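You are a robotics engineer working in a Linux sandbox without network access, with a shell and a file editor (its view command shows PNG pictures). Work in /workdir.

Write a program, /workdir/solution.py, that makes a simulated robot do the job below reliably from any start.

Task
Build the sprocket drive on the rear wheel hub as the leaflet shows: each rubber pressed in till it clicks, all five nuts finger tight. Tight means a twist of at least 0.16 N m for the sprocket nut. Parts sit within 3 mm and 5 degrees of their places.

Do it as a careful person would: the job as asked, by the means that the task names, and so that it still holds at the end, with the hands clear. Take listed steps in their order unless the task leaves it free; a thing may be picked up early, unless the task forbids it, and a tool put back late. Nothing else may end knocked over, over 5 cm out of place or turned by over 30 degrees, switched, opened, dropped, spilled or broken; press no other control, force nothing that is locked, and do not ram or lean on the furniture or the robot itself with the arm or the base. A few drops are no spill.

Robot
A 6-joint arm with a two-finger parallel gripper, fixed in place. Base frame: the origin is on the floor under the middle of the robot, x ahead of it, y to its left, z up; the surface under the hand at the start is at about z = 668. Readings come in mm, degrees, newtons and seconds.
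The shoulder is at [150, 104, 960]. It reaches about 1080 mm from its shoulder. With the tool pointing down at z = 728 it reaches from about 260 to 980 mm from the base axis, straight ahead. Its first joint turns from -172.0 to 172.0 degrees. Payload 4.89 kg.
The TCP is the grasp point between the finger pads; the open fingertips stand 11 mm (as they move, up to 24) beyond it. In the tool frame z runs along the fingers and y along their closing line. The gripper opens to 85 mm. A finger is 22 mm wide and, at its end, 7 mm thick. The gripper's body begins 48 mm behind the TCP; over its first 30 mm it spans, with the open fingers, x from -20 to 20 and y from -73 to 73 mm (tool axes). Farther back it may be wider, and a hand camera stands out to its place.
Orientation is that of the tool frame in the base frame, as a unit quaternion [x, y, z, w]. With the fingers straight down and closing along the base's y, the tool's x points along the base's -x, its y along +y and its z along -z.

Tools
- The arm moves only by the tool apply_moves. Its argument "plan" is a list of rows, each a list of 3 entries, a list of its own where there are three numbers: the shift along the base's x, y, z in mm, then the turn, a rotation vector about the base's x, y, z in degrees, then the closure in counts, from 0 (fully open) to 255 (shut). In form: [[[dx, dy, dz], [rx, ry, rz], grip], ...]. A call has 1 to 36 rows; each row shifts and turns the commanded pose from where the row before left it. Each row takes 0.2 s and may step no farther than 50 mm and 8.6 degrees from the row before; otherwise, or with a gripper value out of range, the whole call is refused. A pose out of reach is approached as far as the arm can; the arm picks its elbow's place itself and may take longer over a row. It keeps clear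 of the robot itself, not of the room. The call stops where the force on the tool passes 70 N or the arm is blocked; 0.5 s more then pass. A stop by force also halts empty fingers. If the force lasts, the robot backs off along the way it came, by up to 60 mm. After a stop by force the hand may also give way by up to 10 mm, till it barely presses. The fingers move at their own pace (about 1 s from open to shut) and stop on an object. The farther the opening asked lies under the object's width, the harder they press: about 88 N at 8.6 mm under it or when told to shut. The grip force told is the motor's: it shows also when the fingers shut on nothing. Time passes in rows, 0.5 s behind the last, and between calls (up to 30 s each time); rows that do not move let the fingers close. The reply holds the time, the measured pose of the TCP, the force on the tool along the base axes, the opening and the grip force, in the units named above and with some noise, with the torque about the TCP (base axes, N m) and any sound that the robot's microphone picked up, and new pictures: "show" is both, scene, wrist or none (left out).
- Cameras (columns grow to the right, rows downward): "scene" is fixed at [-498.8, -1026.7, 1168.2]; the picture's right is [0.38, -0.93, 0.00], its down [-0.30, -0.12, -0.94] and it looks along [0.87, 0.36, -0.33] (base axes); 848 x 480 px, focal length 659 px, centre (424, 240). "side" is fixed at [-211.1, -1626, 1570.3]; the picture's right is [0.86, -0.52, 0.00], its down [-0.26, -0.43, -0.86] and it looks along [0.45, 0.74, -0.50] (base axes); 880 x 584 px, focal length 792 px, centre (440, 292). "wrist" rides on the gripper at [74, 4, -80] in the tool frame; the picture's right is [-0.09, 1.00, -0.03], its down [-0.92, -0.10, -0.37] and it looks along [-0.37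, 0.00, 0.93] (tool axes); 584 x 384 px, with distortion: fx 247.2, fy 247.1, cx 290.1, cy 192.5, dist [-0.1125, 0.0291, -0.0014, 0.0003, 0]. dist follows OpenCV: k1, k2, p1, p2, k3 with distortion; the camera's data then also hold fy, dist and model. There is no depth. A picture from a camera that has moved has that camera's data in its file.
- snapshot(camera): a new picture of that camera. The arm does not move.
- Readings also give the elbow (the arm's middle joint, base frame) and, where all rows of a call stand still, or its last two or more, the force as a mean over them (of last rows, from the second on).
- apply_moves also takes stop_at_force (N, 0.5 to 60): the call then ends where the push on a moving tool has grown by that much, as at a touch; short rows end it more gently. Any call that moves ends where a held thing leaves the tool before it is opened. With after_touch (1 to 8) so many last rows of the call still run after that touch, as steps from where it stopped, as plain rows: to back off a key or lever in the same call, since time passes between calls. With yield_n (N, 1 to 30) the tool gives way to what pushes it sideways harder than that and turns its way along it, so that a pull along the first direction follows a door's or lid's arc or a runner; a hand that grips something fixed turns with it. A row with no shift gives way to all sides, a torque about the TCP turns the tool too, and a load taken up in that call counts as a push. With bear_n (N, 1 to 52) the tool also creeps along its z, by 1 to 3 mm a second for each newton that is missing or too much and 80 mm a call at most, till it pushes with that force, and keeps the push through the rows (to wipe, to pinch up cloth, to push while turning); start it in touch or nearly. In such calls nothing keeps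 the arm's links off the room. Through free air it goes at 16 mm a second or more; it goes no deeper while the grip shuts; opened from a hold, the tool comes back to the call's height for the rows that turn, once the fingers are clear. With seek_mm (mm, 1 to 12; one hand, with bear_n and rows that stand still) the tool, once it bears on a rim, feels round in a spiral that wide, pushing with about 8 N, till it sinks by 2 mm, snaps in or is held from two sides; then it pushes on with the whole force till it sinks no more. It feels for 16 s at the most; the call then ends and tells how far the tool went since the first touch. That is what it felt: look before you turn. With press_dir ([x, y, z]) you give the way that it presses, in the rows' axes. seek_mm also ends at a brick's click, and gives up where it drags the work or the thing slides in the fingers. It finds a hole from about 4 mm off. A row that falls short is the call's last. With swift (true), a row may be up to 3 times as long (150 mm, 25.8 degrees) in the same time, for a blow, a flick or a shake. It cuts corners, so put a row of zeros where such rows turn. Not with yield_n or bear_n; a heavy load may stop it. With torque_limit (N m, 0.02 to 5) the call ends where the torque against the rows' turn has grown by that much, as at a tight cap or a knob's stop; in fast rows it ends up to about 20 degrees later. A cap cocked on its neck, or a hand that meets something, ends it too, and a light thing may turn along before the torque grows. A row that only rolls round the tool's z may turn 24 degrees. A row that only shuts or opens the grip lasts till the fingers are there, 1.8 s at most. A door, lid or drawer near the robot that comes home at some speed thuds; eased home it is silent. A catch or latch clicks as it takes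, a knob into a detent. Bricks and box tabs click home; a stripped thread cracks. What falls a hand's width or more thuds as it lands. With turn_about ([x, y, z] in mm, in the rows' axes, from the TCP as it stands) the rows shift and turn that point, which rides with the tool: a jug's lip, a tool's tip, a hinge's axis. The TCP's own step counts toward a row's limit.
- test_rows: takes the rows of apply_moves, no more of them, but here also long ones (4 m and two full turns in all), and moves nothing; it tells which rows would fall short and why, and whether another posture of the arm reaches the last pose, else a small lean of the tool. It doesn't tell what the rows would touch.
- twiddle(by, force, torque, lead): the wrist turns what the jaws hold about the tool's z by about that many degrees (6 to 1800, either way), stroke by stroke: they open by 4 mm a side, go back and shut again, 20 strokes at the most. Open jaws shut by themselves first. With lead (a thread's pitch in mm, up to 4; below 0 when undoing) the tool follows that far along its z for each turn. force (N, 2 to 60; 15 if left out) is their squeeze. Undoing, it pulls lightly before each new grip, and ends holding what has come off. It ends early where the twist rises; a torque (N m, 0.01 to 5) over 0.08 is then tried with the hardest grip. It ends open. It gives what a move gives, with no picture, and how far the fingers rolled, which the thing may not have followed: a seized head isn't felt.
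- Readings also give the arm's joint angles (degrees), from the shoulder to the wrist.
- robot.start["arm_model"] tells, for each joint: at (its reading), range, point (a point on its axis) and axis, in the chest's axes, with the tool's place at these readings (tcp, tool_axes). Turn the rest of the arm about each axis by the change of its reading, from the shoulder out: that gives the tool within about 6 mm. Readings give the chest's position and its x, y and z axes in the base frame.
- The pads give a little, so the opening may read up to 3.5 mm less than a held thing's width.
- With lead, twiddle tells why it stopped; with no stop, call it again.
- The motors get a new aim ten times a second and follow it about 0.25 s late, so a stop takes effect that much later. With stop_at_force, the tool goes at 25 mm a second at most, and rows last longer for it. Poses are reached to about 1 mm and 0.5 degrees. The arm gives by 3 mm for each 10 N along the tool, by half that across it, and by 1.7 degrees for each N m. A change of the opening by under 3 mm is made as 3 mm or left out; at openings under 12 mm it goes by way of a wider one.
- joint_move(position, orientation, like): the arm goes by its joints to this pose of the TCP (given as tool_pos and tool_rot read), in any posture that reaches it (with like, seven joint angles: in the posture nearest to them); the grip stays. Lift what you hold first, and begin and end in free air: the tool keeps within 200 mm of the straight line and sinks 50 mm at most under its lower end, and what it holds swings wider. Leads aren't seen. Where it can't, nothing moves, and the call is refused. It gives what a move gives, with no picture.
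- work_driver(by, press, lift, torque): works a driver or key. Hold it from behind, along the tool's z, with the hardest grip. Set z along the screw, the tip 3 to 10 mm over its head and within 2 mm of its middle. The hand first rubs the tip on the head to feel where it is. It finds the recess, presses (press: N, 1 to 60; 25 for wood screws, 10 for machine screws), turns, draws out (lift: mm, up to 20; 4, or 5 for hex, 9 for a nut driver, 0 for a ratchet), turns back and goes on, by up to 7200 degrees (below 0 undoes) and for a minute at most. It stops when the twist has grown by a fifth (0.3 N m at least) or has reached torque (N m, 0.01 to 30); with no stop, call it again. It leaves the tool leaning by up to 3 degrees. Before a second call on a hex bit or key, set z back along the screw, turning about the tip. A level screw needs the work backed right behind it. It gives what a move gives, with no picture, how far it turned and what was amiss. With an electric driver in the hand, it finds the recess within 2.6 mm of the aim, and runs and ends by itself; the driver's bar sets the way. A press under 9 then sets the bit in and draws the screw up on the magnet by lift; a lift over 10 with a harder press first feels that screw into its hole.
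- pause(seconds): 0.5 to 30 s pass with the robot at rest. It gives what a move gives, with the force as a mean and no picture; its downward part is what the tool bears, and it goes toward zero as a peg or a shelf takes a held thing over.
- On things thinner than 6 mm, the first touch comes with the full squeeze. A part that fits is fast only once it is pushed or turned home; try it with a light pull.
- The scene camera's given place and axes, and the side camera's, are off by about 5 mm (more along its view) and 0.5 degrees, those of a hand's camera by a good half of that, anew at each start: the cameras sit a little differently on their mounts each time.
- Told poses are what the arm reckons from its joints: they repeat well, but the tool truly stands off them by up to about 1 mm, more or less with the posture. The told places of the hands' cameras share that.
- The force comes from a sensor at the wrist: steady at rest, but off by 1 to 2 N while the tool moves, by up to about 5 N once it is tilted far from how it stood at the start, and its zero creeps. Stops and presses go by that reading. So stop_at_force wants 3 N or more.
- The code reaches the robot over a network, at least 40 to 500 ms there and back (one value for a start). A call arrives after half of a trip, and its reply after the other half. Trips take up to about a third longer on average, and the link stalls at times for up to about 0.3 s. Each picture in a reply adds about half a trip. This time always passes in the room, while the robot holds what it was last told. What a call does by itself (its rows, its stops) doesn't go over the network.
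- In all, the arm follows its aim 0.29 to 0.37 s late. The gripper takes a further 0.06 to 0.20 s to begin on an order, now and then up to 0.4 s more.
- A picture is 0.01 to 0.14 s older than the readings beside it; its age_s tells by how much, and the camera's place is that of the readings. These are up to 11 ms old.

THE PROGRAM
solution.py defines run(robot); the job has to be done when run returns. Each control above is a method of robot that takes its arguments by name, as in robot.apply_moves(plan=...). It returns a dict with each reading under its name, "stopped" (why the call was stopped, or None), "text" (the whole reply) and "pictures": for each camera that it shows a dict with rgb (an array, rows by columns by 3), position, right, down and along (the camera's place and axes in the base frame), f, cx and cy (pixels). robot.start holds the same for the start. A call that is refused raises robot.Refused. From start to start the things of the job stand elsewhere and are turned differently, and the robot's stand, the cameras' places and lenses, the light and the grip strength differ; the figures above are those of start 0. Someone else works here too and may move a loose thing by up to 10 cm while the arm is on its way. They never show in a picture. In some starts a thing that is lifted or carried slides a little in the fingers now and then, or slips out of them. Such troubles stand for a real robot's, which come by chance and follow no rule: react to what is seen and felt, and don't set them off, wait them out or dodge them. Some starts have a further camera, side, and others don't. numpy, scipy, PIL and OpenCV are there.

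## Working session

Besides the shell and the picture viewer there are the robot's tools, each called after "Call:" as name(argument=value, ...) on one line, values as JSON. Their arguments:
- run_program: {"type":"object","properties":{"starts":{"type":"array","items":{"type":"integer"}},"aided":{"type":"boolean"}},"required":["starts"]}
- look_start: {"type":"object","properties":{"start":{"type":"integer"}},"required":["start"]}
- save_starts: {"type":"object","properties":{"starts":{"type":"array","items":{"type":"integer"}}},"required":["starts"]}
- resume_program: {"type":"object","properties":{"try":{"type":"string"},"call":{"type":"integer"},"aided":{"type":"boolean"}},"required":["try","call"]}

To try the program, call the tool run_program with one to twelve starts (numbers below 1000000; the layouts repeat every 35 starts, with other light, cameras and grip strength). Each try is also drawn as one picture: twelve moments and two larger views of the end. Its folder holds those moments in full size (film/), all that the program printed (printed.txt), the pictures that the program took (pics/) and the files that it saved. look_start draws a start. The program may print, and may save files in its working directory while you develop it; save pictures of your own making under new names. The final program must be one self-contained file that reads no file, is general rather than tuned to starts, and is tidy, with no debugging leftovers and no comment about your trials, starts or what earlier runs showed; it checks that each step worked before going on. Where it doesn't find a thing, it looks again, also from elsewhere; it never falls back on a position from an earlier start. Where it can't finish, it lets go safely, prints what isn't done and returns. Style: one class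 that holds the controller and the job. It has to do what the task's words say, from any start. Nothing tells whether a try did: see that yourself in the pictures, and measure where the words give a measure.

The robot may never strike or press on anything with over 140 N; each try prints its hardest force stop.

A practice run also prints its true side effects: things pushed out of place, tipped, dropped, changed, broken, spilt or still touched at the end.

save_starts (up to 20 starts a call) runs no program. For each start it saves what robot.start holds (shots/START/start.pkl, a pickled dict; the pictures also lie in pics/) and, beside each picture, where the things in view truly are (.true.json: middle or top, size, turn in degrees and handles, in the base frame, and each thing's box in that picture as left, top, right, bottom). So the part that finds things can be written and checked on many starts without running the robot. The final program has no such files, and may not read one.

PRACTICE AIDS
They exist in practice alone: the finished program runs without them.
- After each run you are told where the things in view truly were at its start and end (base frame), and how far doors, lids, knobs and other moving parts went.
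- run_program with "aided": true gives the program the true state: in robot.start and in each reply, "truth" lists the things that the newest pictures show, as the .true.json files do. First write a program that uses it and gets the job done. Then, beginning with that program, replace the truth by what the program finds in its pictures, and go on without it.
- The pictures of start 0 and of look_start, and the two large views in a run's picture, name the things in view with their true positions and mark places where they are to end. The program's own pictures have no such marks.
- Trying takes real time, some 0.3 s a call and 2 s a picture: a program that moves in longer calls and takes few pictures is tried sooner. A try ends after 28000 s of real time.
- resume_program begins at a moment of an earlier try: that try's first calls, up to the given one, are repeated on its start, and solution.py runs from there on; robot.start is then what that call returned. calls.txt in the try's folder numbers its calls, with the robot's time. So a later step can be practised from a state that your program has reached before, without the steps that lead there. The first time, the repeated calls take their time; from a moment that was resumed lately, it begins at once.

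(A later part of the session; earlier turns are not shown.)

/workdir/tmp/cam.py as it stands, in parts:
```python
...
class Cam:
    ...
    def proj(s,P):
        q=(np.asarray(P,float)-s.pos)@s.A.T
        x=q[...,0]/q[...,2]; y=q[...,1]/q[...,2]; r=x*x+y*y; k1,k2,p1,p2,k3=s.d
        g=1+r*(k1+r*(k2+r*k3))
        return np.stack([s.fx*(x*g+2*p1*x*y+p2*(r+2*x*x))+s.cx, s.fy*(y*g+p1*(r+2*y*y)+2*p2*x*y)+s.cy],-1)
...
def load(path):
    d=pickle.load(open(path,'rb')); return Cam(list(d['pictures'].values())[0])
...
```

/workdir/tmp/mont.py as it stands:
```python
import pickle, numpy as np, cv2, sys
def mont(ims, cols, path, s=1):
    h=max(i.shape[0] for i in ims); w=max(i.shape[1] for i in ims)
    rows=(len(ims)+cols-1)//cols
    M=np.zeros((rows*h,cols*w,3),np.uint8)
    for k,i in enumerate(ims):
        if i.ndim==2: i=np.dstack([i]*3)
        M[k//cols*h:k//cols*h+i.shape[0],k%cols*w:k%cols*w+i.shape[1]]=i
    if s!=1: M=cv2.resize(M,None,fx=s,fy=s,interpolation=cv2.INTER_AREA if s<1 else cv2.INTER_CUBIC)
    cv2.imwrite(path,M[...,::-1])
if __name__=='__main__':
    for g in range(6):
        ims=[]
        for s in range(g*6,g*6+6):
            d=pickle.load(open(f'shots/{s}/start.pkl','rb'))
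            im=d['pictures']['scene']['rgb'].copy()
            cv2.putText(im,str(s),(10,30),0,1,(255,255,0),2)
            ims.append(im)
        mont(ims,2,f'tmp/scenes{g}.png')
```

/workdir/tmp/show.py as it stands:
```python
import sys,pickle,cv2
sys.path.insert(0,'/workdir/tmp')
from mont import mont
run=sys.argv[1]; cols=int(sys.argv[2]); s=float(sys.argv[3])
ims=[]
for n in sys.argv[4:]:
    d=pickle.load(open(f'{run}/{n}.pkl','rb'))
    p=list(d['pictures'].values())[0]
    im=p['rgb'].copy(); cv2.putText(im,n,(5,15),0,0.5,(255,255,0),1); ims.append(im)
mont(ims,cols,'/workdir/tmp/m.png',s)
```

Call:
run_program(starts=[3], aided=true)

```text
start 3: the program ran to its end; ended at 122 s after 67 calls; force stops 0; side effects: none; picture: runs/004_start3/film.png
truly, at the start (base frame, mm): distance sleeve middle [518.0, -111.0, 813.0], turned 57.0 degrees; sprocket carrier middle [756.0, 283.0, 836.0], turned 144.0 degrees; rear sprocket middle [798.0, -201.0, 827.0], turned -116.0 degrees; wheel spacer middle [504.0, -55.0, 815.0], turned 177.0 degrees; cush rubber middle [575.0, 15.0, 821.0], turned 56.0 degrees; cush rubber middle [515.0, 158.0, 821.0], turned 171.0 degrees; cush rubber middle [616.0, 452.0, 821.0], turned 16.0 degrees; cush rubber middle [615.0, 275.0, 821.0], turned 93.0 degrees; cush rubber middle [389.0, 102.0, 821.0], turned -6.0 degrees; sprocket nut middle [501.0, 88.0, 814.0], turned -44.0 degrees; sprocket nut middle [591.0, -168.0, 814.0], turned -137.0 degrees; sprocket nut middle [542.0, -210.0, 814.0], turned -171.0 degrees; sprocket nut middle [830.0, -36.0, 814.0], turned -56.0 degrees; sprocket nut middle [580.0, 131.0, 814.0], turned 43.0 degrees
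truly, at the end (base frame, mm): distance sleeve middle [518.0, -111.0, 813.0], turned 57.0 degrees; sprocket carrier middle [756.0, 283.0, 836.0], turned 144.0 degrees; rear sprocket middle [798.0, -201.0, 827.0], turned -116.0 degrees; wheel spacer middle [504.0, -55.0, 815.0], turned 177.0 degrees; cush rubber middle [575.0, 15.0, 821.0], turned 56.0 degrees; cush rubber middle [515.0, 158.0, 821.0], turned 171.0 degrees; cush rubber middle [616.0, 452.0, 821.0], turned 16.0 degrees; cush rubber middle [615.0, 275.0, 821.0], turned 93.0 degrees; cush rubber middle [389.0, 102.0, 821.0], turned -6.0 degrees; sprocket nut middle [501.0, 88.0, 814.0], turned -44.0 degrees; sprocket nut middle [591.0, -168.0, 814.0], turned -137.0 degrees; sprocket nut middle [542.0, -210.0, 814.0], turned -171.0 degrees; sprocket nut middle [830.0, -36.0, 814.0], turned -56.0 degrees; sprocket nut middle [580.0, 131.0, 814.0], turned 43.0 degrees; second input gear middle [562.0, -408.0, 814.0], turned -72.0 degrees; fourth output gear middle [632.0, -396.0, 814.0], turned -88.0 degrees
: [-0.13, -0.21, 0.01]
grip_width: 85.1
finger_force: 0.1
joint angles: [-69.9, 36.6, 0.0, 85.9, 121.8, 90.8, 48.9]
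elbow: [154.0, -235.9, 1301.0]
joints allow a turn about the tool's z of: [120.0, -220.0]
chest position: [-0.0, -0.1, 959.9]
chest axes: [[1.0, 0.0, 0.0], [0.0, 1.0, 0.0], [0.0, 0.0, 1.0]] ['stopped', 'text', 'clock', 'tool_pos', 'tool_rot', 'wrist_force', 'ft_torque', 'grip_width', 'finger_force', 'joint angles', 'elbow', "joints allow a turn about the tool's z of", 'chest position', 'chest axes', 'truth', 'pictures']
0 [416.3, -594.6, 847.2] [-1.5, 0.9, 0.4] None [416.3, -594.6, 847.2] [-1.4, 1.0, 0.4] 85.1
    [416.3, -594.4, 856.6] [-1.1, 1.2, -0.6]
100 [480.6, -299.7, 827.9] [0.0, 0.4, 0.9] stopped in row 20: the force on the tool changed by as much as was asked; the commanded pose now lies on the row's line, as far along as the tool got [480.5, -299.7, 827.9] [-0.1, 0.4, 0.9] 52.5
    [480.2, -299.6, 837.6] [-0.8, 0.5, -0.7]
150 [479.8, -300.2, 830.3] [-1.0, 0.4, 0.8] stopped in row 17: the force on the tool changed by as much as was asked; the commanded pose now lies on the row's line, as far along as the tool got [479.8, -300.1, 830.3] [-0.9, 0.3, 0.8] 35.2
    [480.0, -300.3, 840.3] [-0.9, 0.9, 0.0]
180 [480.3, -300.2, 831.3] [-1.3, 0.8, 0.9] stopped in row 15: the force on the tool changed by as much as was asked; the commanded pose now lies on the row's line, as far along as the tool got [480.3, -300.2, 831.3] [-1.3, 0.5, 0.9] 25.3
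    [480.2, -300.2, 841.4] [-1.3, 0.6, -0.2]
200 [479.9, -300.0, 831.5] [-0.9, 0.6, 1.6] stopped in row 14: the force on the tool changed by as much as was asked; the commanded pose now lies on the row's line, as far along as the tool got [479.9, -300.0, 831.5] [-0.8, 0.7, 1.4] 18.4
    [479.7, -299.9, 841.1] [-1.0, 0.5, 0.0]
255 [479.9, -299.9, 831.0] [-0.7, -0.2, 0.7] stopped in row 15: the force on the tool changed by as much as was asked; the commanded pose now lies on the row's line, as far along as the tool got [479.9, -299.9, 831.0] [-0.8, 0.5, 0.2] 0.0
    [479.6, -300.0, 841.3] [-0.6, 0.3, -0.3]
clock: 120.1
tool_pos: [479.9, -299.9, 831.0]
tool_rot: [0.861, 0.509, -0.004, -0.005]
wrist_force: [-0.8, 0.5, 0.2]
mean force: [-0.77, 0.15, 0.53]
ft_torque: [-0.09, -0.11, 0.01]
grip_width: 0.0
finger_force: 43.2
joint angles: [-50.4, 18.7, 0.0, 118.6, 136.6, 90.4, 68.4]
elbow: [152.1, -100.0, 1363.1]
chest position: [-0.0, -0.1, 959.9]
chest axes: [[1.0, 0.0, 0.0], [0.0, 1.0, 0.0], [0.0, 0.0, 1.0]]
```

```bash
cd /workdir; grep -v -e chest -e elbow -e finger_force -e grip_w runs/004_start3/printed.txt | head -60 | cut -c1-600; head -20 runs/004_start3/calls.txt | cut -c1-200
```

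```text
['Refused', 'start']
[710.8, 8.8, 982.9] [0.0, 1.0, -0.001, -0.001] [-11.1, 23.0, 0.0, 85.7, 108.6, 90.1, -11.1] [-2.0, 0.2, 0.2]
[710.7, 8.8, 983.0] [0.572, 0.821, -0.001, -0.001] [-11.1, 23.0, 0.0, 85.7, 108.6, 90.1, 58.7] [-1.6, 0.1, 0.0]
[710.7, 8.7, 983.0] [0.94, 0.342, -0.002, 0.0] [-11.1, 23.0, 0.0, 85.7, 108.5, 90.0, 128.9] [-1.2, 0.3, 0.8]
[710.9, 7.2, 982.9] [0.998, -0.058, -0.002, -0.001] [-11.3, 23.0, 0.0, 85.7, 108.6, 89.9, 175.3] [-1.1, 0.3, -0.6]
[710.9, 7.3, 982.8] [0.851, 0.525, -0.002, -0.001] [-11.2, 23.1, 0.0, 85.6, 108.5, 90.1, 105.4] [-1.1, 0.8, -0.1]
{'stopped': None, 'text': 'would fall short: row 1, 2, 3 (row 1: joint 3 at its end (1 is at the shoulder); short by 76.0 mm and 0.0 degrees; no clear posture reaches the last pose from here)', 'would fall short': 'row 1, 2, 3 (row 1: joint 3 at its end (1 is at the shoulder); short by 76.0 mm and 0.0 degrees; no clear posture reaches the last pose from here)', 'truth': [{'name': 'distance sleeve', 'centre': [518.0, -111.0, 813.0], 'size': [29.0, 27.0, 11.0], 'yaw': 57.0, 'tilt': 0, 'foot_top_z': [808.0, 819.0]}, {'name': 'sprocket carrier', 'centre': [756.0, 283.0, 836.0], 'size': [134.0, 134
clock: 74.1
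tool_pos: [416.3, -594.6, 847.2]
tool_rot: [0.861, 0.509, -0.006, -0.008]
wrist_force: [-1.5, 0.9, 0.4]
ft_torque: [-0.13, -0.21, 0.01]
joint angles: [-69.9, 36.6, 0.0, 85.9, 121.8, 90.8, 48.9]
joints allow a turn about the tool's z of: [120.0, -220.0]
0 [416.3, -594.6, 847.2] [-1.5, 0.9, 0.4] None [416.3, -594.6, 847.2] [-1.4, 1.0, 0.4] 85.1
    [416.3, -594.4, 856.6] [-1.1, 1.2, -0.6]
100 [480.6, -299.7, 827.9] [0.0, 0.4, 0.9] stopped in row 20: the force on the tool changed by as much as was asked; the commanded pose now lies on the row's line, as far along as the tool got [480.5, -299.7, 827.9] [-0.1, 0.4, 0.9] 52.5
    [480.2, -299.6, 837.6] [-0.8, 0.5, -0.7]
150 [479.8, -300.2, 830.3] [-1.0, 0.4, 0.8] stopped in row 17: the force on the tool changed by as much as was asked; the commanded pose now lies on the row's line, as far along as the tool got [479.8, -300.1, 830.3] [-0.9, 0.3, 0.8] 35.2
    [480.0, -300.3, 840.3] [-0.9, 0.9, 0.0]
180 [480.3, -300.2, 831.3] [-1.3, 0.8, 0.9] stopped in row 15: the force on the tool changed by as much as was asked; the commanded pose now lies on the row's line, as far along as the tool got [480.3, -300.2, 831.3] [-1.3, 0.5, 0.9] 25.3
    [480.2, -300.2, 841.4] [-1.3, 0.6, -0.2]
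200 [479.9, -300.0, 831.5] [-0.9, 0.6, 1.6] stopped in row 14: the force on the tool changed by as much as was asked; the commanded pose now lies on the row's line, as far along as the tool got [479.9, -300.0, 831.5] [-0.8, 0.7, 1.4] 18.4
    [479.7, -299.9, 841.1] [-1.0, 0.5, 0.0]
255 [479.9, -299.9, 831.0] [-0.7, -0.2, 0.7] stopped in row 15: the force on the tool changed by as much as was asked; the commanded pose now lies on the row's line, as far along as the tool got [479.9, -299.9, 831.0] [-0.8, 0.5, 0.2] 0.0
    [479.6, -300.0, 841.3] [-0.6, 0.3, -0.3]
clock: 120.1
tool_pos: [479.9, -299.9, 831.0]
tool_rot: [0.861, 0.509, -0.004, -0.005]
wrist_force: [-0.8, 0.5, 0.2]
mean force: [-0.77, 0.15, 0.53]
ft_torque: [-0.09, -0.11, 0.01]
joint angles: [-50.4, 18.7, 0.0, 118.6, 136.6, 90.4, 68.4]
1 2.4 s apply_moves
2 2.5 s snapshot
3 5.7 s apply_moves
4 5.8 s snapshot
5 9.0 s apply_moves
6 9.1 s snapshot
7 11.4 s apply_moves
8 11.6 s snapshot
9 14.7 s apply_moves
10 14.9 s snapshot
11 17.8 s apply_moves
12 19.4 s apply_moves
13 19.5 s snapshot
14 21.9 s apply_moves
15 22.0 s snapshot
16 23.4 s apply_moves
17 23.5 s snapshot
18 24.6 s apply_moves
19 24.8 s snapshot
20 25.9 s apply_moves
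```

```bash
cd /workdir
cat > tmp/base.py <<'E'
import numpy as np, cv2, pickle
from scipy.spatial.transform import Rotation as Rot
DOWN = Rot.from_quat([0,1,0,0])
def att(yaw,lean=(0,0)): return Rot.from_rotvec([lean[1],-lean[0],0],degrees=True)*Rot.from_euler('z',yaw,degrees=True)*DOWN
class B:
    def __init__(s, robot):
        s.r=robot; s.last=robot.start; s.g=0; s.n=0
    @property
    def p(s): return np.array(s.last['tool_pos'],float)
    @property
    def R(s): return Rot.from_quat(s.last['tool_rot'])
    def yl(s):
        z=s.R.as_matrix()[:,2]; h=np.hypot(z[0],z[1]); lean=z[:2]/max(h,1e-9)*np.degrees(np.arctan2(h,-z[2]))
        y=(att(0,lean)*DOWN.inv()).inv()*s.R; v=y.as_matrix()[:,1]; yaw=np.degrees(np.arctan2(-v[0],v[1]))
        q=s.last['joint angles']; ref=q[0]-q[6]
        return ref+(yaw-ref+180)%360-180,lean
    def go(s,p=None,yaw=None,lean=(0,0),g=None,step=45,rstep=8,hold=0,verbose=False,**kw):
        p0=s.p; y0,l0=s.yl(); p=p0 if p is None else np.array(p,float); yaw=y0 if yaw is None else yaw; lean=np.array(lean,float)
        if g is not None: s.g=g
        n=int(max(1,np.ceil(np.linalg.norm(p-p0)/step),np.ceil((abs(yaw-y0)+np.linalg.norm(lean-l0))/rstep)))
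        rows=[]; R=s.R
        for k in range(1,n+1):
            R1=att(y0+(yaw-y0)*k/n,l0+(lean-l0)*k/n)
            rows.append([((p-p0)/n).tolist(),(R1*R.inv()).as_rotvec(degrees=True).tolist(),s.g]); R=R1
        rows+=[[[0,0,0],[0,0,0],s.g]]*hold
        while rows:
            s.last=s.r.apply_moves(plan=rows[:36],**kw); rows=rows[36:]
            if s.last['stopped']: break
        if (s.last['stopped'] and not kw) or verbose or (np.linalg.norm(s.p-p)>4 and not kw): print('>>',np.round(p,1),kw,'\n',s.last['text'])
        return s.last
    def snap(s,name,cam='wrist'):
        r=s.r.snapshot(camera=cam)
        d=dict(s.last); d.update(r)
        pickle.dump(d,open(f'{name}.pkl','wb'))
        return r
E
cat tmp/base.py > solution.py; cat >> solution.py <<'E'
def run(robot):
    b=B(robot)
    T=robot.start['truth']
    g=lambda n:[np.array(t['centre']) for t in T if t['name']==n]
    ca=g('sprocket carrier')[0]; sp=g('rear sprocket')[0]
    z=808
    hub=np.array([711,9,889.])
    for i,yaw in enumerate([-150,-80,-10,60,130]):
        b.go([hub[0],hub[1],z+175],yaw,hold=2); r=b.snap(f'h{i}')
    b.go(yaw=0)
    b.go([hub[0]-100,hub[1],z+175],hold=2); b.snap('h5')
    L=(50,0)
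    b.go([hub[0]-120,hub[1],z+170],0,L,hold=2); b.snap('h6')
    b.go([hub[0]-120,hub[1],z+120],0,L,hold=2); b.snap('h7')
    b.go([ca[0]-110,ca[1],z+120],0,L,hold=2); b.snap('c0')
    b.go([ca[0]-40,ca[1]+30,z+85],0,L,hold=2); b.snap('c1')
    b.go([ca[0]-170,ca[1]+70,z+85],0,L)
    b.go([ca[0]-100,ca[1]+70,z+65],0,(55,0),hold=2); b.snap('c2')
    b.go([ca[0]-100,ca[1]+70,z+150],0,L)
    for i,yaw in enumerate([-70,0,70]):
        b.go([ca[0],ca[1],z+110],yaw,hold=2); r=b.snap(f'c{i+3}')
    b.go([ca[0]-100,ca[1],z+200],0)
    b.go([sp[0]-110,sp[1],z+200],0)
    b.go([sp[0]-110,sp[1],z+200],0,L)
    b.go([sp[0]-80,sp[1],z+90],0,L,hold=2); b.snap('s0')
    b.go([sp[0]-80,sp[1],z+150],0)
    for i,yaw in enumerate([-70,0,70]):
        b.go([sp[0],sp[1],z+110],yaw,hold=2); r=b.snap(f's{i+1}')
    b.go([sp[0],sp[1],z+200],0)
    b.go([sp[0]-100,sp[1],z+400],0)
    b.go([sp[0]+100,sp[1],z+400],0)
E
```

```text
(no output)
```

Call:
run_program(starts=[3], aided=true)

```text
start 3: the program ran to its end; ended at 79 s after 46 calls; force stops 0; side effects: none; picture: runs/005_start3/film.png
truly, at the start (base frame, mm): distance sleeve middle [518.0, -111.0, 813.0], turned 57.0 degrees; sprocket carrier middle [756.0, 283.0, 836.0], turned 144.0 degrees; rear sprocket middle [798.0, -201.0, 827.0], turned -116.0 degrees; wheel spacer middle [504.0, -55.0, 815.0], turned 177.0 degrees; cush rubber middle [575.0, 15.0, 821.0], turned 56.0 degrees; cush rubber middle [515.0, 158.0, 821.0], turned 171.0 degrees; cush rubber middle [616.0, 452.0, 821.0], turned 16.0 degrees; cush rubber middle [615.0, 275.0, 821.0], turned 93.0 degrees; cush rubber middle [389.0, 102.0, 821.0], turned -6.0 degrees; sprocket nut middle [501.0, 88.0, 814.0], turned -44.0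 degrees; sprocket nut middle [591.0, -168.0, 814.0], turned -137.0 degrees; sprocket nut middle [542.0, -210.0, 814.0], turned -171.0 degrees; sprocket nut middle [830.0, -36.0, 814.0], turned -56.0 degrees; sprocket nut middle [580.0, 131.0, 814.0], turned 43.0 degrees
truly, at the end (base frame, mm): distance sleeve middle [518.0, -111.0, 813.0], turned 57.0 degrees; sprocket carrier middle [756.0, 283.0, 836.0], turned 144.0 degrees; rear sprocket middle [798.0, -201.0, 827.0], turned -116.0 degrees; wheel spacer middle [504.0, -55.0, 815.0], turned 177.0 degrees; cush rubber middle [575.0, 15.0, 821.0], turned 56.0 degrees; cush rubber middle [515.0, 158.0, 821.0], turned 171.0 degrees; cush rubber middle [616.0, 452.0, 821.0], turned 16.0 degrees; cush rubber middle [615.0, 275.0, 821.0], turned 93.0 degrees; cush rubber middle [389.0, 102.0, 821.0], turned -6.0 degrees; sprocket nut middle [501.0, 88.0, 814.0], turned -44.0 degrees; sprocket nut middle [591.0, -168.0, 814.0], turned -137.0 degrees; sprocket nut middle [542.0, -210.0, 814.0], turned -171.0 degrees; sprocket nut middle [830.0, -36.0, 814.0], turned -56.0 degrees; sprocket nut middle [580.0, 131.0, 814.0], turned 43.0 degrees; hub leaflet middle [991.0, -87.0, 957.0], turned -87.0 degrees; sprocket rest middle [793.0, -222.0, 815.0], turned -79.0 degrees
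>> [ 898. -201. 1208.] {} 
 clock: 78.9
tool_pos: [798.9, -201.1, 1207.4]
tool_rot: [0.0, 1.0, 0.003, 0.001]
wrist_force: [-1.1, 0.6, 0.0]
ft_torque: [-0.1, -0.16, 0.0]
grip_width: 85.1
finger_force: 0.2
joint angles: [-25.4, 51.6, 0.0, 3.3, 54.9, 89.7, -25.4]
elbow: [363.9, -137.0, 1224.0]
out of reach, approached as far as the arm can: row 3 (row 3: joint 3 at its end (1 is at the shoulder); short by 20.0 mm and 0.0 degrees)
joints allow a turn about the tool's z of: [200.0, -150.0]
chest position: [-0.0, -0.1, 959.9]
chest axes: [[1.0, 0.0, 0.0], [0.0, 1.0, 0.0], [0.0, 0.0, 1.0]]
```

```bash
cd /workdir; python3 tmp/show.py runs/005_start3 2 1.5 h2 h7 c1 c2
```

```text
(no output)
```

View /workdir/tmp/m.png

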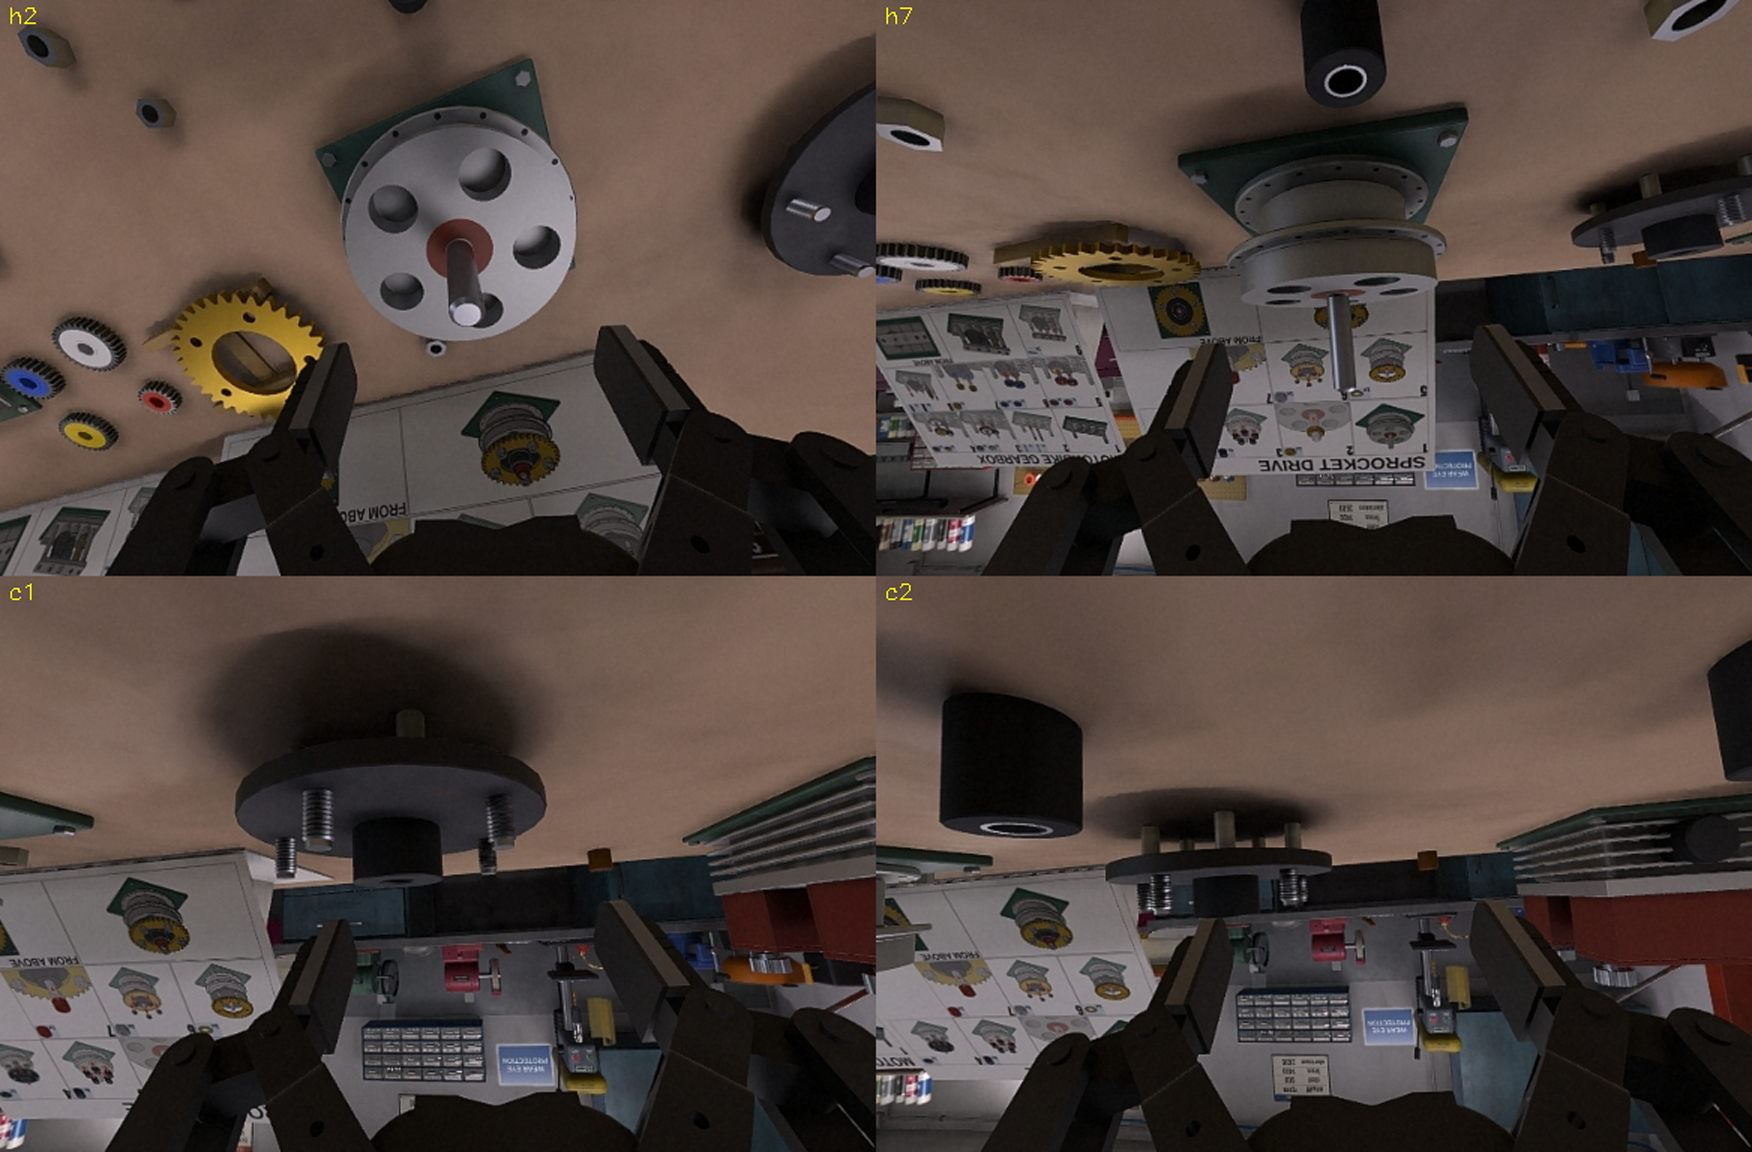

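```bash
cd /workdir; cat > tmp/fit0.py <<'E'
import numpy as np, cv2, pickle, copy
from scipy.spatial.transform import Rotation as Rot
from scipy.optimize import least_squares
from cam import *
from mont import mont
def corr(c,e):
    d=copy.copy(c); d.pos=c.pos+e[:3]@c.A; d.A=Rot.from_rotvec(e[3:],degrees=True).as_matrix().T@c.A; return d
N=48
ang=np.arange(N)*2*np.pi/N; U=np.c_[np.cos(ang),np.sin(ang),0*ang]
def pts(circ):
    circ=np.array(circ); return (circ[:,None,:3]+circ[:,None,3:4]*U).reshape(-1,3)
def hidden(P,eye,cyls):
    h=np.zeros(len(P),bool)
    t=np.linspace(0.6,120,200)
    d=eye-P; d/=np.linalg.norm(d,axis=1)[:,None]
    Q=P[:,None]+d[:,None]*t[None,:,None]
    for x,y,z0,z1,r in cyls:
        h|=((np.hypot(Q[...,0]-x,Q[...,1]-y)<r)&(Q[...,2]>z0)&(Q[...,2]<z1-0.2)).any(1)
    return h
def edges(c,circ,w):
    P=pts(circ); T=np.tile(np.c_[-np.sin(ang),np.cos(ang),0*ang],(len(circ),1))
    uv=c.proj(P); t=c.proj(P+0.1*T)-uv; t/=np.linalg.norm(t,axis=1)[:,None]; n=np.c_[t[:,1],-t[:,0]]
    s=np.arange(-w-1,w+1.01,0.25); im=c.rgb.astype(np.float32)
    prof=0
    for k in (-1,0,1):
        q=(uv[:,None]+n[:,None]*s[None,:,None]+0.7*k*t[:,None]).astype(np.float32)
        prof=prof+cv2.remap(im,q[...,0],q[...,1],cv2.INTER_CUBIC)/3
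    g=np.linalg.norm(prof[:,6:]-prof[:,:-6],axis=2); ss=s[3:-3]
    i=np.clip(np.argmax(g*np.exp(-0.5*(ss/w)**2),1),1,len(ss)-2); r=np.arange(len(P))
    a,b,d=g[r,i-1],g[r,i],g[r,i+1]
    off=ss[i]+0.25*np.clip(0.5*(a-d)/np.minimum(a-2*b+d,-1e-6),-1,1)
    return uv+n*off[:,None],n,b
def fit(model,p0,cams,e0,free_eye,ws=(6,4,2.5,1.5,1.5)):
    keys=list(p0); x=np.r_[[p0[k] for k in keys],e0].astype(float)
    for w in ws:
        circ,cyls=model(dict(zip(keys,x))); obs=[]
        for c in cams:
            cc=corr(c,x[-6:]); uv,n,b=edges(cc,circ,w); ok=(b>8)&~hidden(pts(circ),cc.pos,cyls)&(uv[:,1]>3)
            obs.append((ok,uv[ok],n[ok]))
        def res(x):
            P=pts(model(dict(zip(keys,x)))[0])
            return np.concatenate([((corr(c,x[-6:]).proj(P[ok])-uv)*n).sum(1) for c,(ok,uv,n) in zip(cams,obs)]+[(x[-6:]-e0)*(0.05 if free_eye else 1e3)])
        r=least_squares(res,x,loss='cauchy',f_scale=max(0.25,w/6),x_scale='jac',max_nfev=25); x=r.x
    print({k:round(float(v),2) for k,v in zip(keys,x)},np.round(x[-6:],2),'med',np.median(abs(r.fun)).round(3),len(r.fun))
    return dict(zip(keys,x)),x[-6:]
def draw(model,p,cams,e,path,S=3,half=100):
    ims=[]
    circ,cyls=model(p)
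    for c in cams:
        cc=corr(c,e); P=pts(circ); uv=cc.proj(P[~hidden(P,cc.pos,cyls)]); m=(uv.min(0)+uv.max(0))/2
        M=np.array([[S,0,S*(half-m[0])],[0,S,S*(half-m[1])]]); im=cv2.warpAffine(c.rgb,M,(2*half*S,)*2,flags=cv2.INTER_CUBIC)
        im=(255*(im/255)**0.7).astype(np.uint8)
        for q in uv: cv2.circle(im,tuple(np.round((q-m+half)*S).astype(int)),1,(0,255,0),-1)
        ims.append(im)
    return ims
def five(x,y,r,a): return [(x+r*np.cos(np.radians(a+72*k)),y+r*np.sin(np.radians(a+72*k))) for k in range(5)]
def hub(p):
    c=[(u,v,p['z'],p['rp']) for u,v in five(p['x'],p['y'],p['pr'],p['a'])]+[(p['x'],p['y'],p['z'],p['R']),(p['x'],p['y'],p['z']+p['zs'],p['rs']),(p['x'],p['y'],p['z']+p['za'],p['ra'])]
    return c,[(p['x'],p['y'],p['z'],p['z']+p['za']-3,9)]
def carrier(p):
    F=five(p['x'],p['y'],p['pr'],p['a'])
    c=[(u,v,p['z']+p['zs'],p['rs']) for u,v in F]+[(p['x'],p['y'],p['z'],p['R']),(p['x'],p['y'],p['z']+p['zb'],p['rb']),(p['x'],p['y'],p['z']+p['zb'],p['ri'])]
    return c,[(p['x'],p['y'],p['z'],p['z']+p['zb'],p['rb'])]+[(u,v,p['z'],p['z']+p['zs'],6) for u,v in F]
def sprocket(p):
    F=five(p['x'],p['y'],p['pr'],p['a'])
    return [(u,v,p['z'],p['rh']) for u,v in F]+[(p['x'],p['y'],p['z'],p['ri'])],[]
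if __name__=='__main__':
    L=lambda *n:[load(f'../runs/005_start3/{k}.pkl') for k in n]
    H=L('h0','h1','h2','h3','h4','h5')
    p,e=fit(hub,dict(x=711,y=9,z=888,a=150,pr=42,rp=12.7,R=67,zs=0.5,rs=17,za=60,ra=5.5),H,np.zeros(6),True,ws=(8,6,4,2.5,1.5,1.5))
    H=L('h0','h1','h2','h3','h4','h5','h6','h7')
    p,e=fit(hub,p,H,e,True,ws=(4,2.5,1.5,1.5))
    ims=draw(hub,p,[H[0],H[6]],e,'')
    C=L('c3','c4','c5','c1')
    q,_=fit(carrier,dict(x=756,y=283,z=840,a=144+36,pr=54,rs=4,R=67,zs=23,zb=22,rb=19,ri=8),C,e,False)
    ims+=draw(carrier,q,[C[1],C[3]],e,'')
    Sp=L('s1','s2','s3','s0')
    q,_=fit(sprocket,dict(x=798,y=-201,z=831,a=-116+36,pr=54,rh=5.5,ri=38),Sp,e,False)
    ims+=draw(sprocket,q,[Sp[1],Sp[3]],e,'')
    mont(ims,3,'m.png',0.85)
E
cd tmp; time python3 fit0.py
```

```text
{'x': 712.0, 'y': 9.32, 'z': 887.57, 'a': 149.5, 'pr': 43.96, 'rp': 13.44, 'R': 65.36, 'zs': -0.04, 'rs': 19.08, 'za': 64.37, 'ra': 5.61} [ 0.89  2.06 -7.03  0.12 -0.05  0.19] med 0.097 2094
{'x': 712.02, 'y': 9.31, 'z': 881.53, 'a': 149.5, 'pr': 43.9, 'rp': 13.41, 'R': 65.27, 'zs': -0.05, 'rs': 19.04, 'za': 64.08, 'ra': 5.61} [ 1.03 -1.44 -1.53  0.01 -0.04  0.19] med 0.111 2774
{'x': 755.49, 'y': 282.7, 'z': 838.06, 'a': 184.95, 'pr': 53.67, 'rs': 7.12, 'R': 67.11, 'zs': 22.58, 'zb': 24.72, 'rb': 20.01, 'ri': 8.53} [ 1.03 -1.44 -1.53  0.01 -0.04  0.19] med 0.436 981
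{'x': 797.33, 'y': -200.93, 'z': 830.09, 'a': -74.21, 'pr': 60.98, 'rh': 9.35, 'ri': 39.5} [ 1.03 -1.44 -1.53  0.01 -0.04  0.19] med 0.35 628
real	0m2.839s
user	0m4.295s
sys	0m0.175s
```

View /workdir/tmp/m.png

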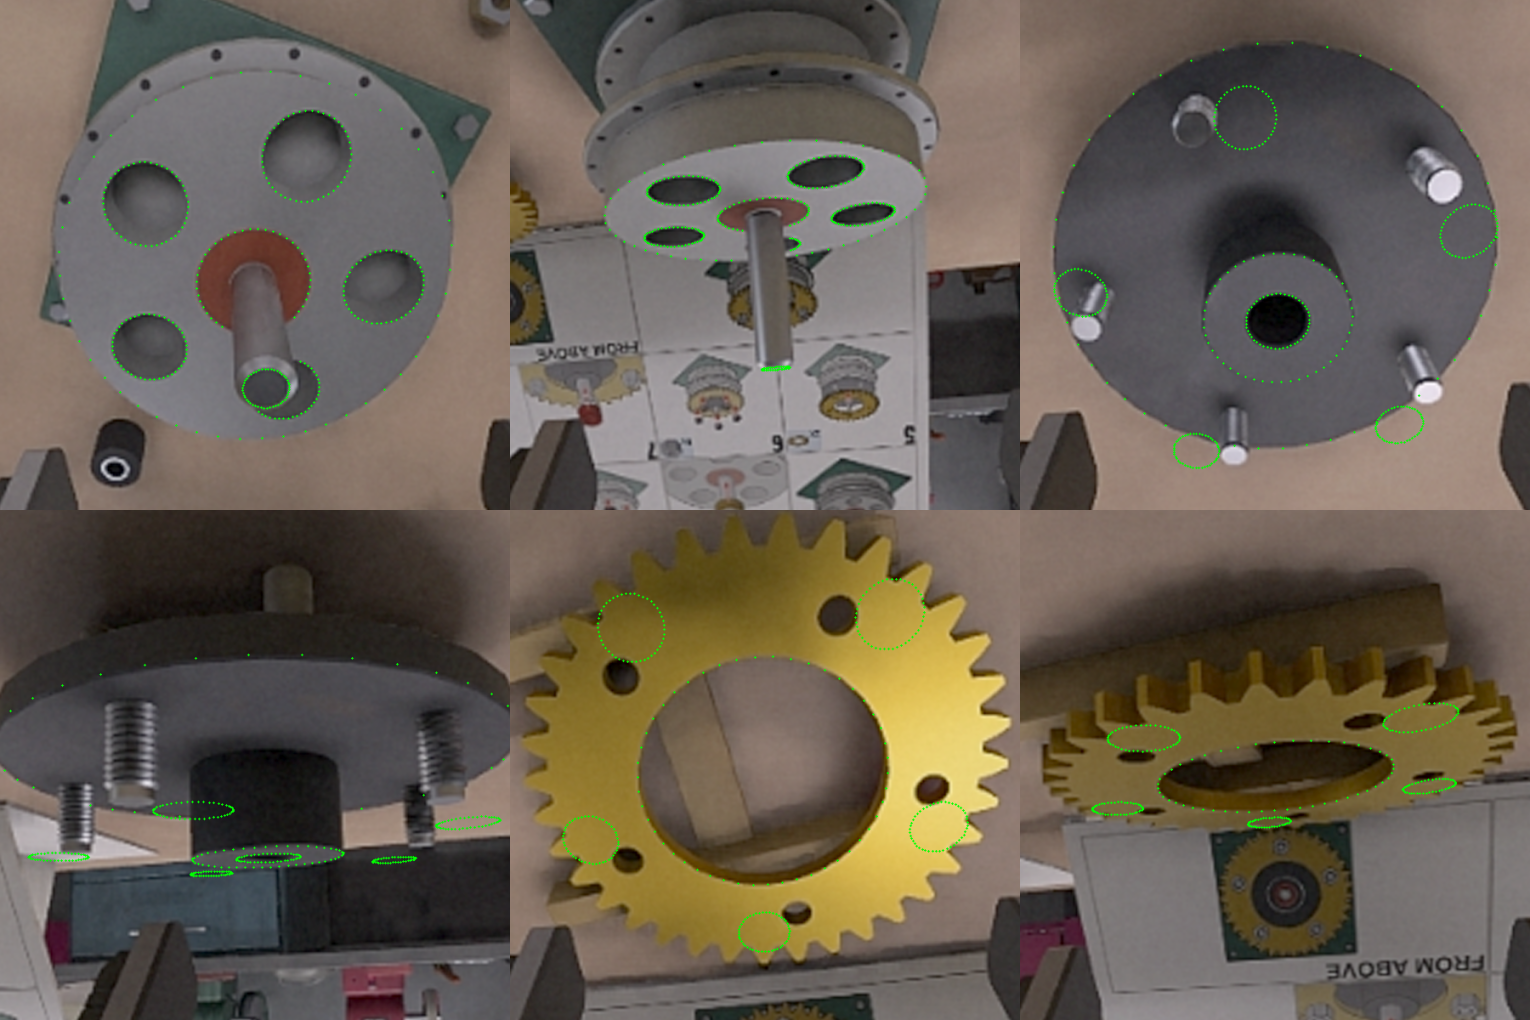

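```bash
cd /workdir/tmp; cat > fit1.py <<'E'
from fit0 import *
L=lambda *n:[load(f'../runs/005_start3/{k}.pkl') for k in n]
e=np.array([ 1.03,-1.44,-1.53,0.01,-0.04,0.19])
C=L('c3','c4','c5','c1')
q,_=fit(carrier,dict(x=756,y=283,z=839,a=144+54,pr=55,rs=4,R=67,zs=23,zb=24,rb=20,ri=8.5),C,e,False,ws=(4,2.5,1.5,1.5))
ims=draw(carrier,q,[C[1]],e,'')
def pins(p):
    F=five(q['x'],q['y'],43.9,q['a']+36)
    return [(u,v,807.2,5.5) for u,v in F]+[(q['x'],q['y'],q['z']-9,67)]+[(u,v,q['z'],5) for u,v in five(q['x'],q['y'],q['pr'],q['a'])],[]
ims+=draw(pins,q,L('c1'),e,'')+draw(pins,q,L('c2'),e,'',4,75)
Sp=L('s1','s2','s3','s0')
fit(sprocket,dict(x=798,y=-201,z=831,a=-116+54,pr=54,rh=5.5,ri=39),Sp,e,False,ws=(4,2.5,1.5,1.5))
def ring(z,n):
    return lambda p:([(p['x'],p['y'],z,p[f'r{i}']) for i in range(n)],[])
for f,z,p in [('b0',833.2,dict(x=575,y=15,r0=6,r1=8,r2=12.5)),('b1',819.2,dict(x=501,y=88,r0=5)),('b2',818.2,dict(x=518,y=-111,r0=8.7,r1=13.5)),('b3',822.2,dict(x=504,y=-55,r0=8.5,r1=12))]:
    c=[load(f'../runs/003_start3/{f}.pkl')]; m=ring(z,len(p)-2)
    r,_=fit(m,p,c,e,False,ws=(2,1.5,1.5)); ims+=[cv2.resize(draw(m,r,c,e,'',8,40)[0],(600,600))]
mont(ims,4,'m.png',0.7)
E
python3 fit1.py
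```

```text
{'x': 755.46, 'y': 282.72, 'z': 838.13, 'a': 198.47, 'pr': 54.08, 'rs': 4.07, 'R': 67.08, 'zs': 19.31, 'zb': 24.66, 'rb': 20.0, 'ri': 8.53} [ 1.03 -1.44 -1.53  0.01 -0.04  0.19] med 0.202 1435
{'x': 797.33, 'y': -200.94, 'z': 830.02, 'a': -61.63, 'pr': 54.04, 'rh': 5.4, 'ri': 39.5} [ 1.03 -1.44 -1.53  0.01 -0.04  0.19] med 0.14 1158
{'x': 573.93, 'y': 15.26, 'r0': 6.93, 'r1': 6.93, 'r2': 12.91} [ 1.03 -1.44 -1.53  0.01 -0.04  0.19] med 0.095 150
{'x': 499.44, 'y': 88.13, 'r0': 5.27} [ 1.03 -1.44 -1.53  0.01 -0.04  0.19] med 0.031 54
{'x': 516.71, 'y': -110.53, 'r0': 8.6, 'r1': 13.74} [ 1.03 -1.44 -1.53  0.01 -0.04  0.19] med 0.111 102
{'x': 503.28, 'y': -55.25, 'r0': 8.6, 'r1': 12.29} [ 1.03 -1.44 -1.53  0.01 -0.04  0.19] med 0.121 102
```

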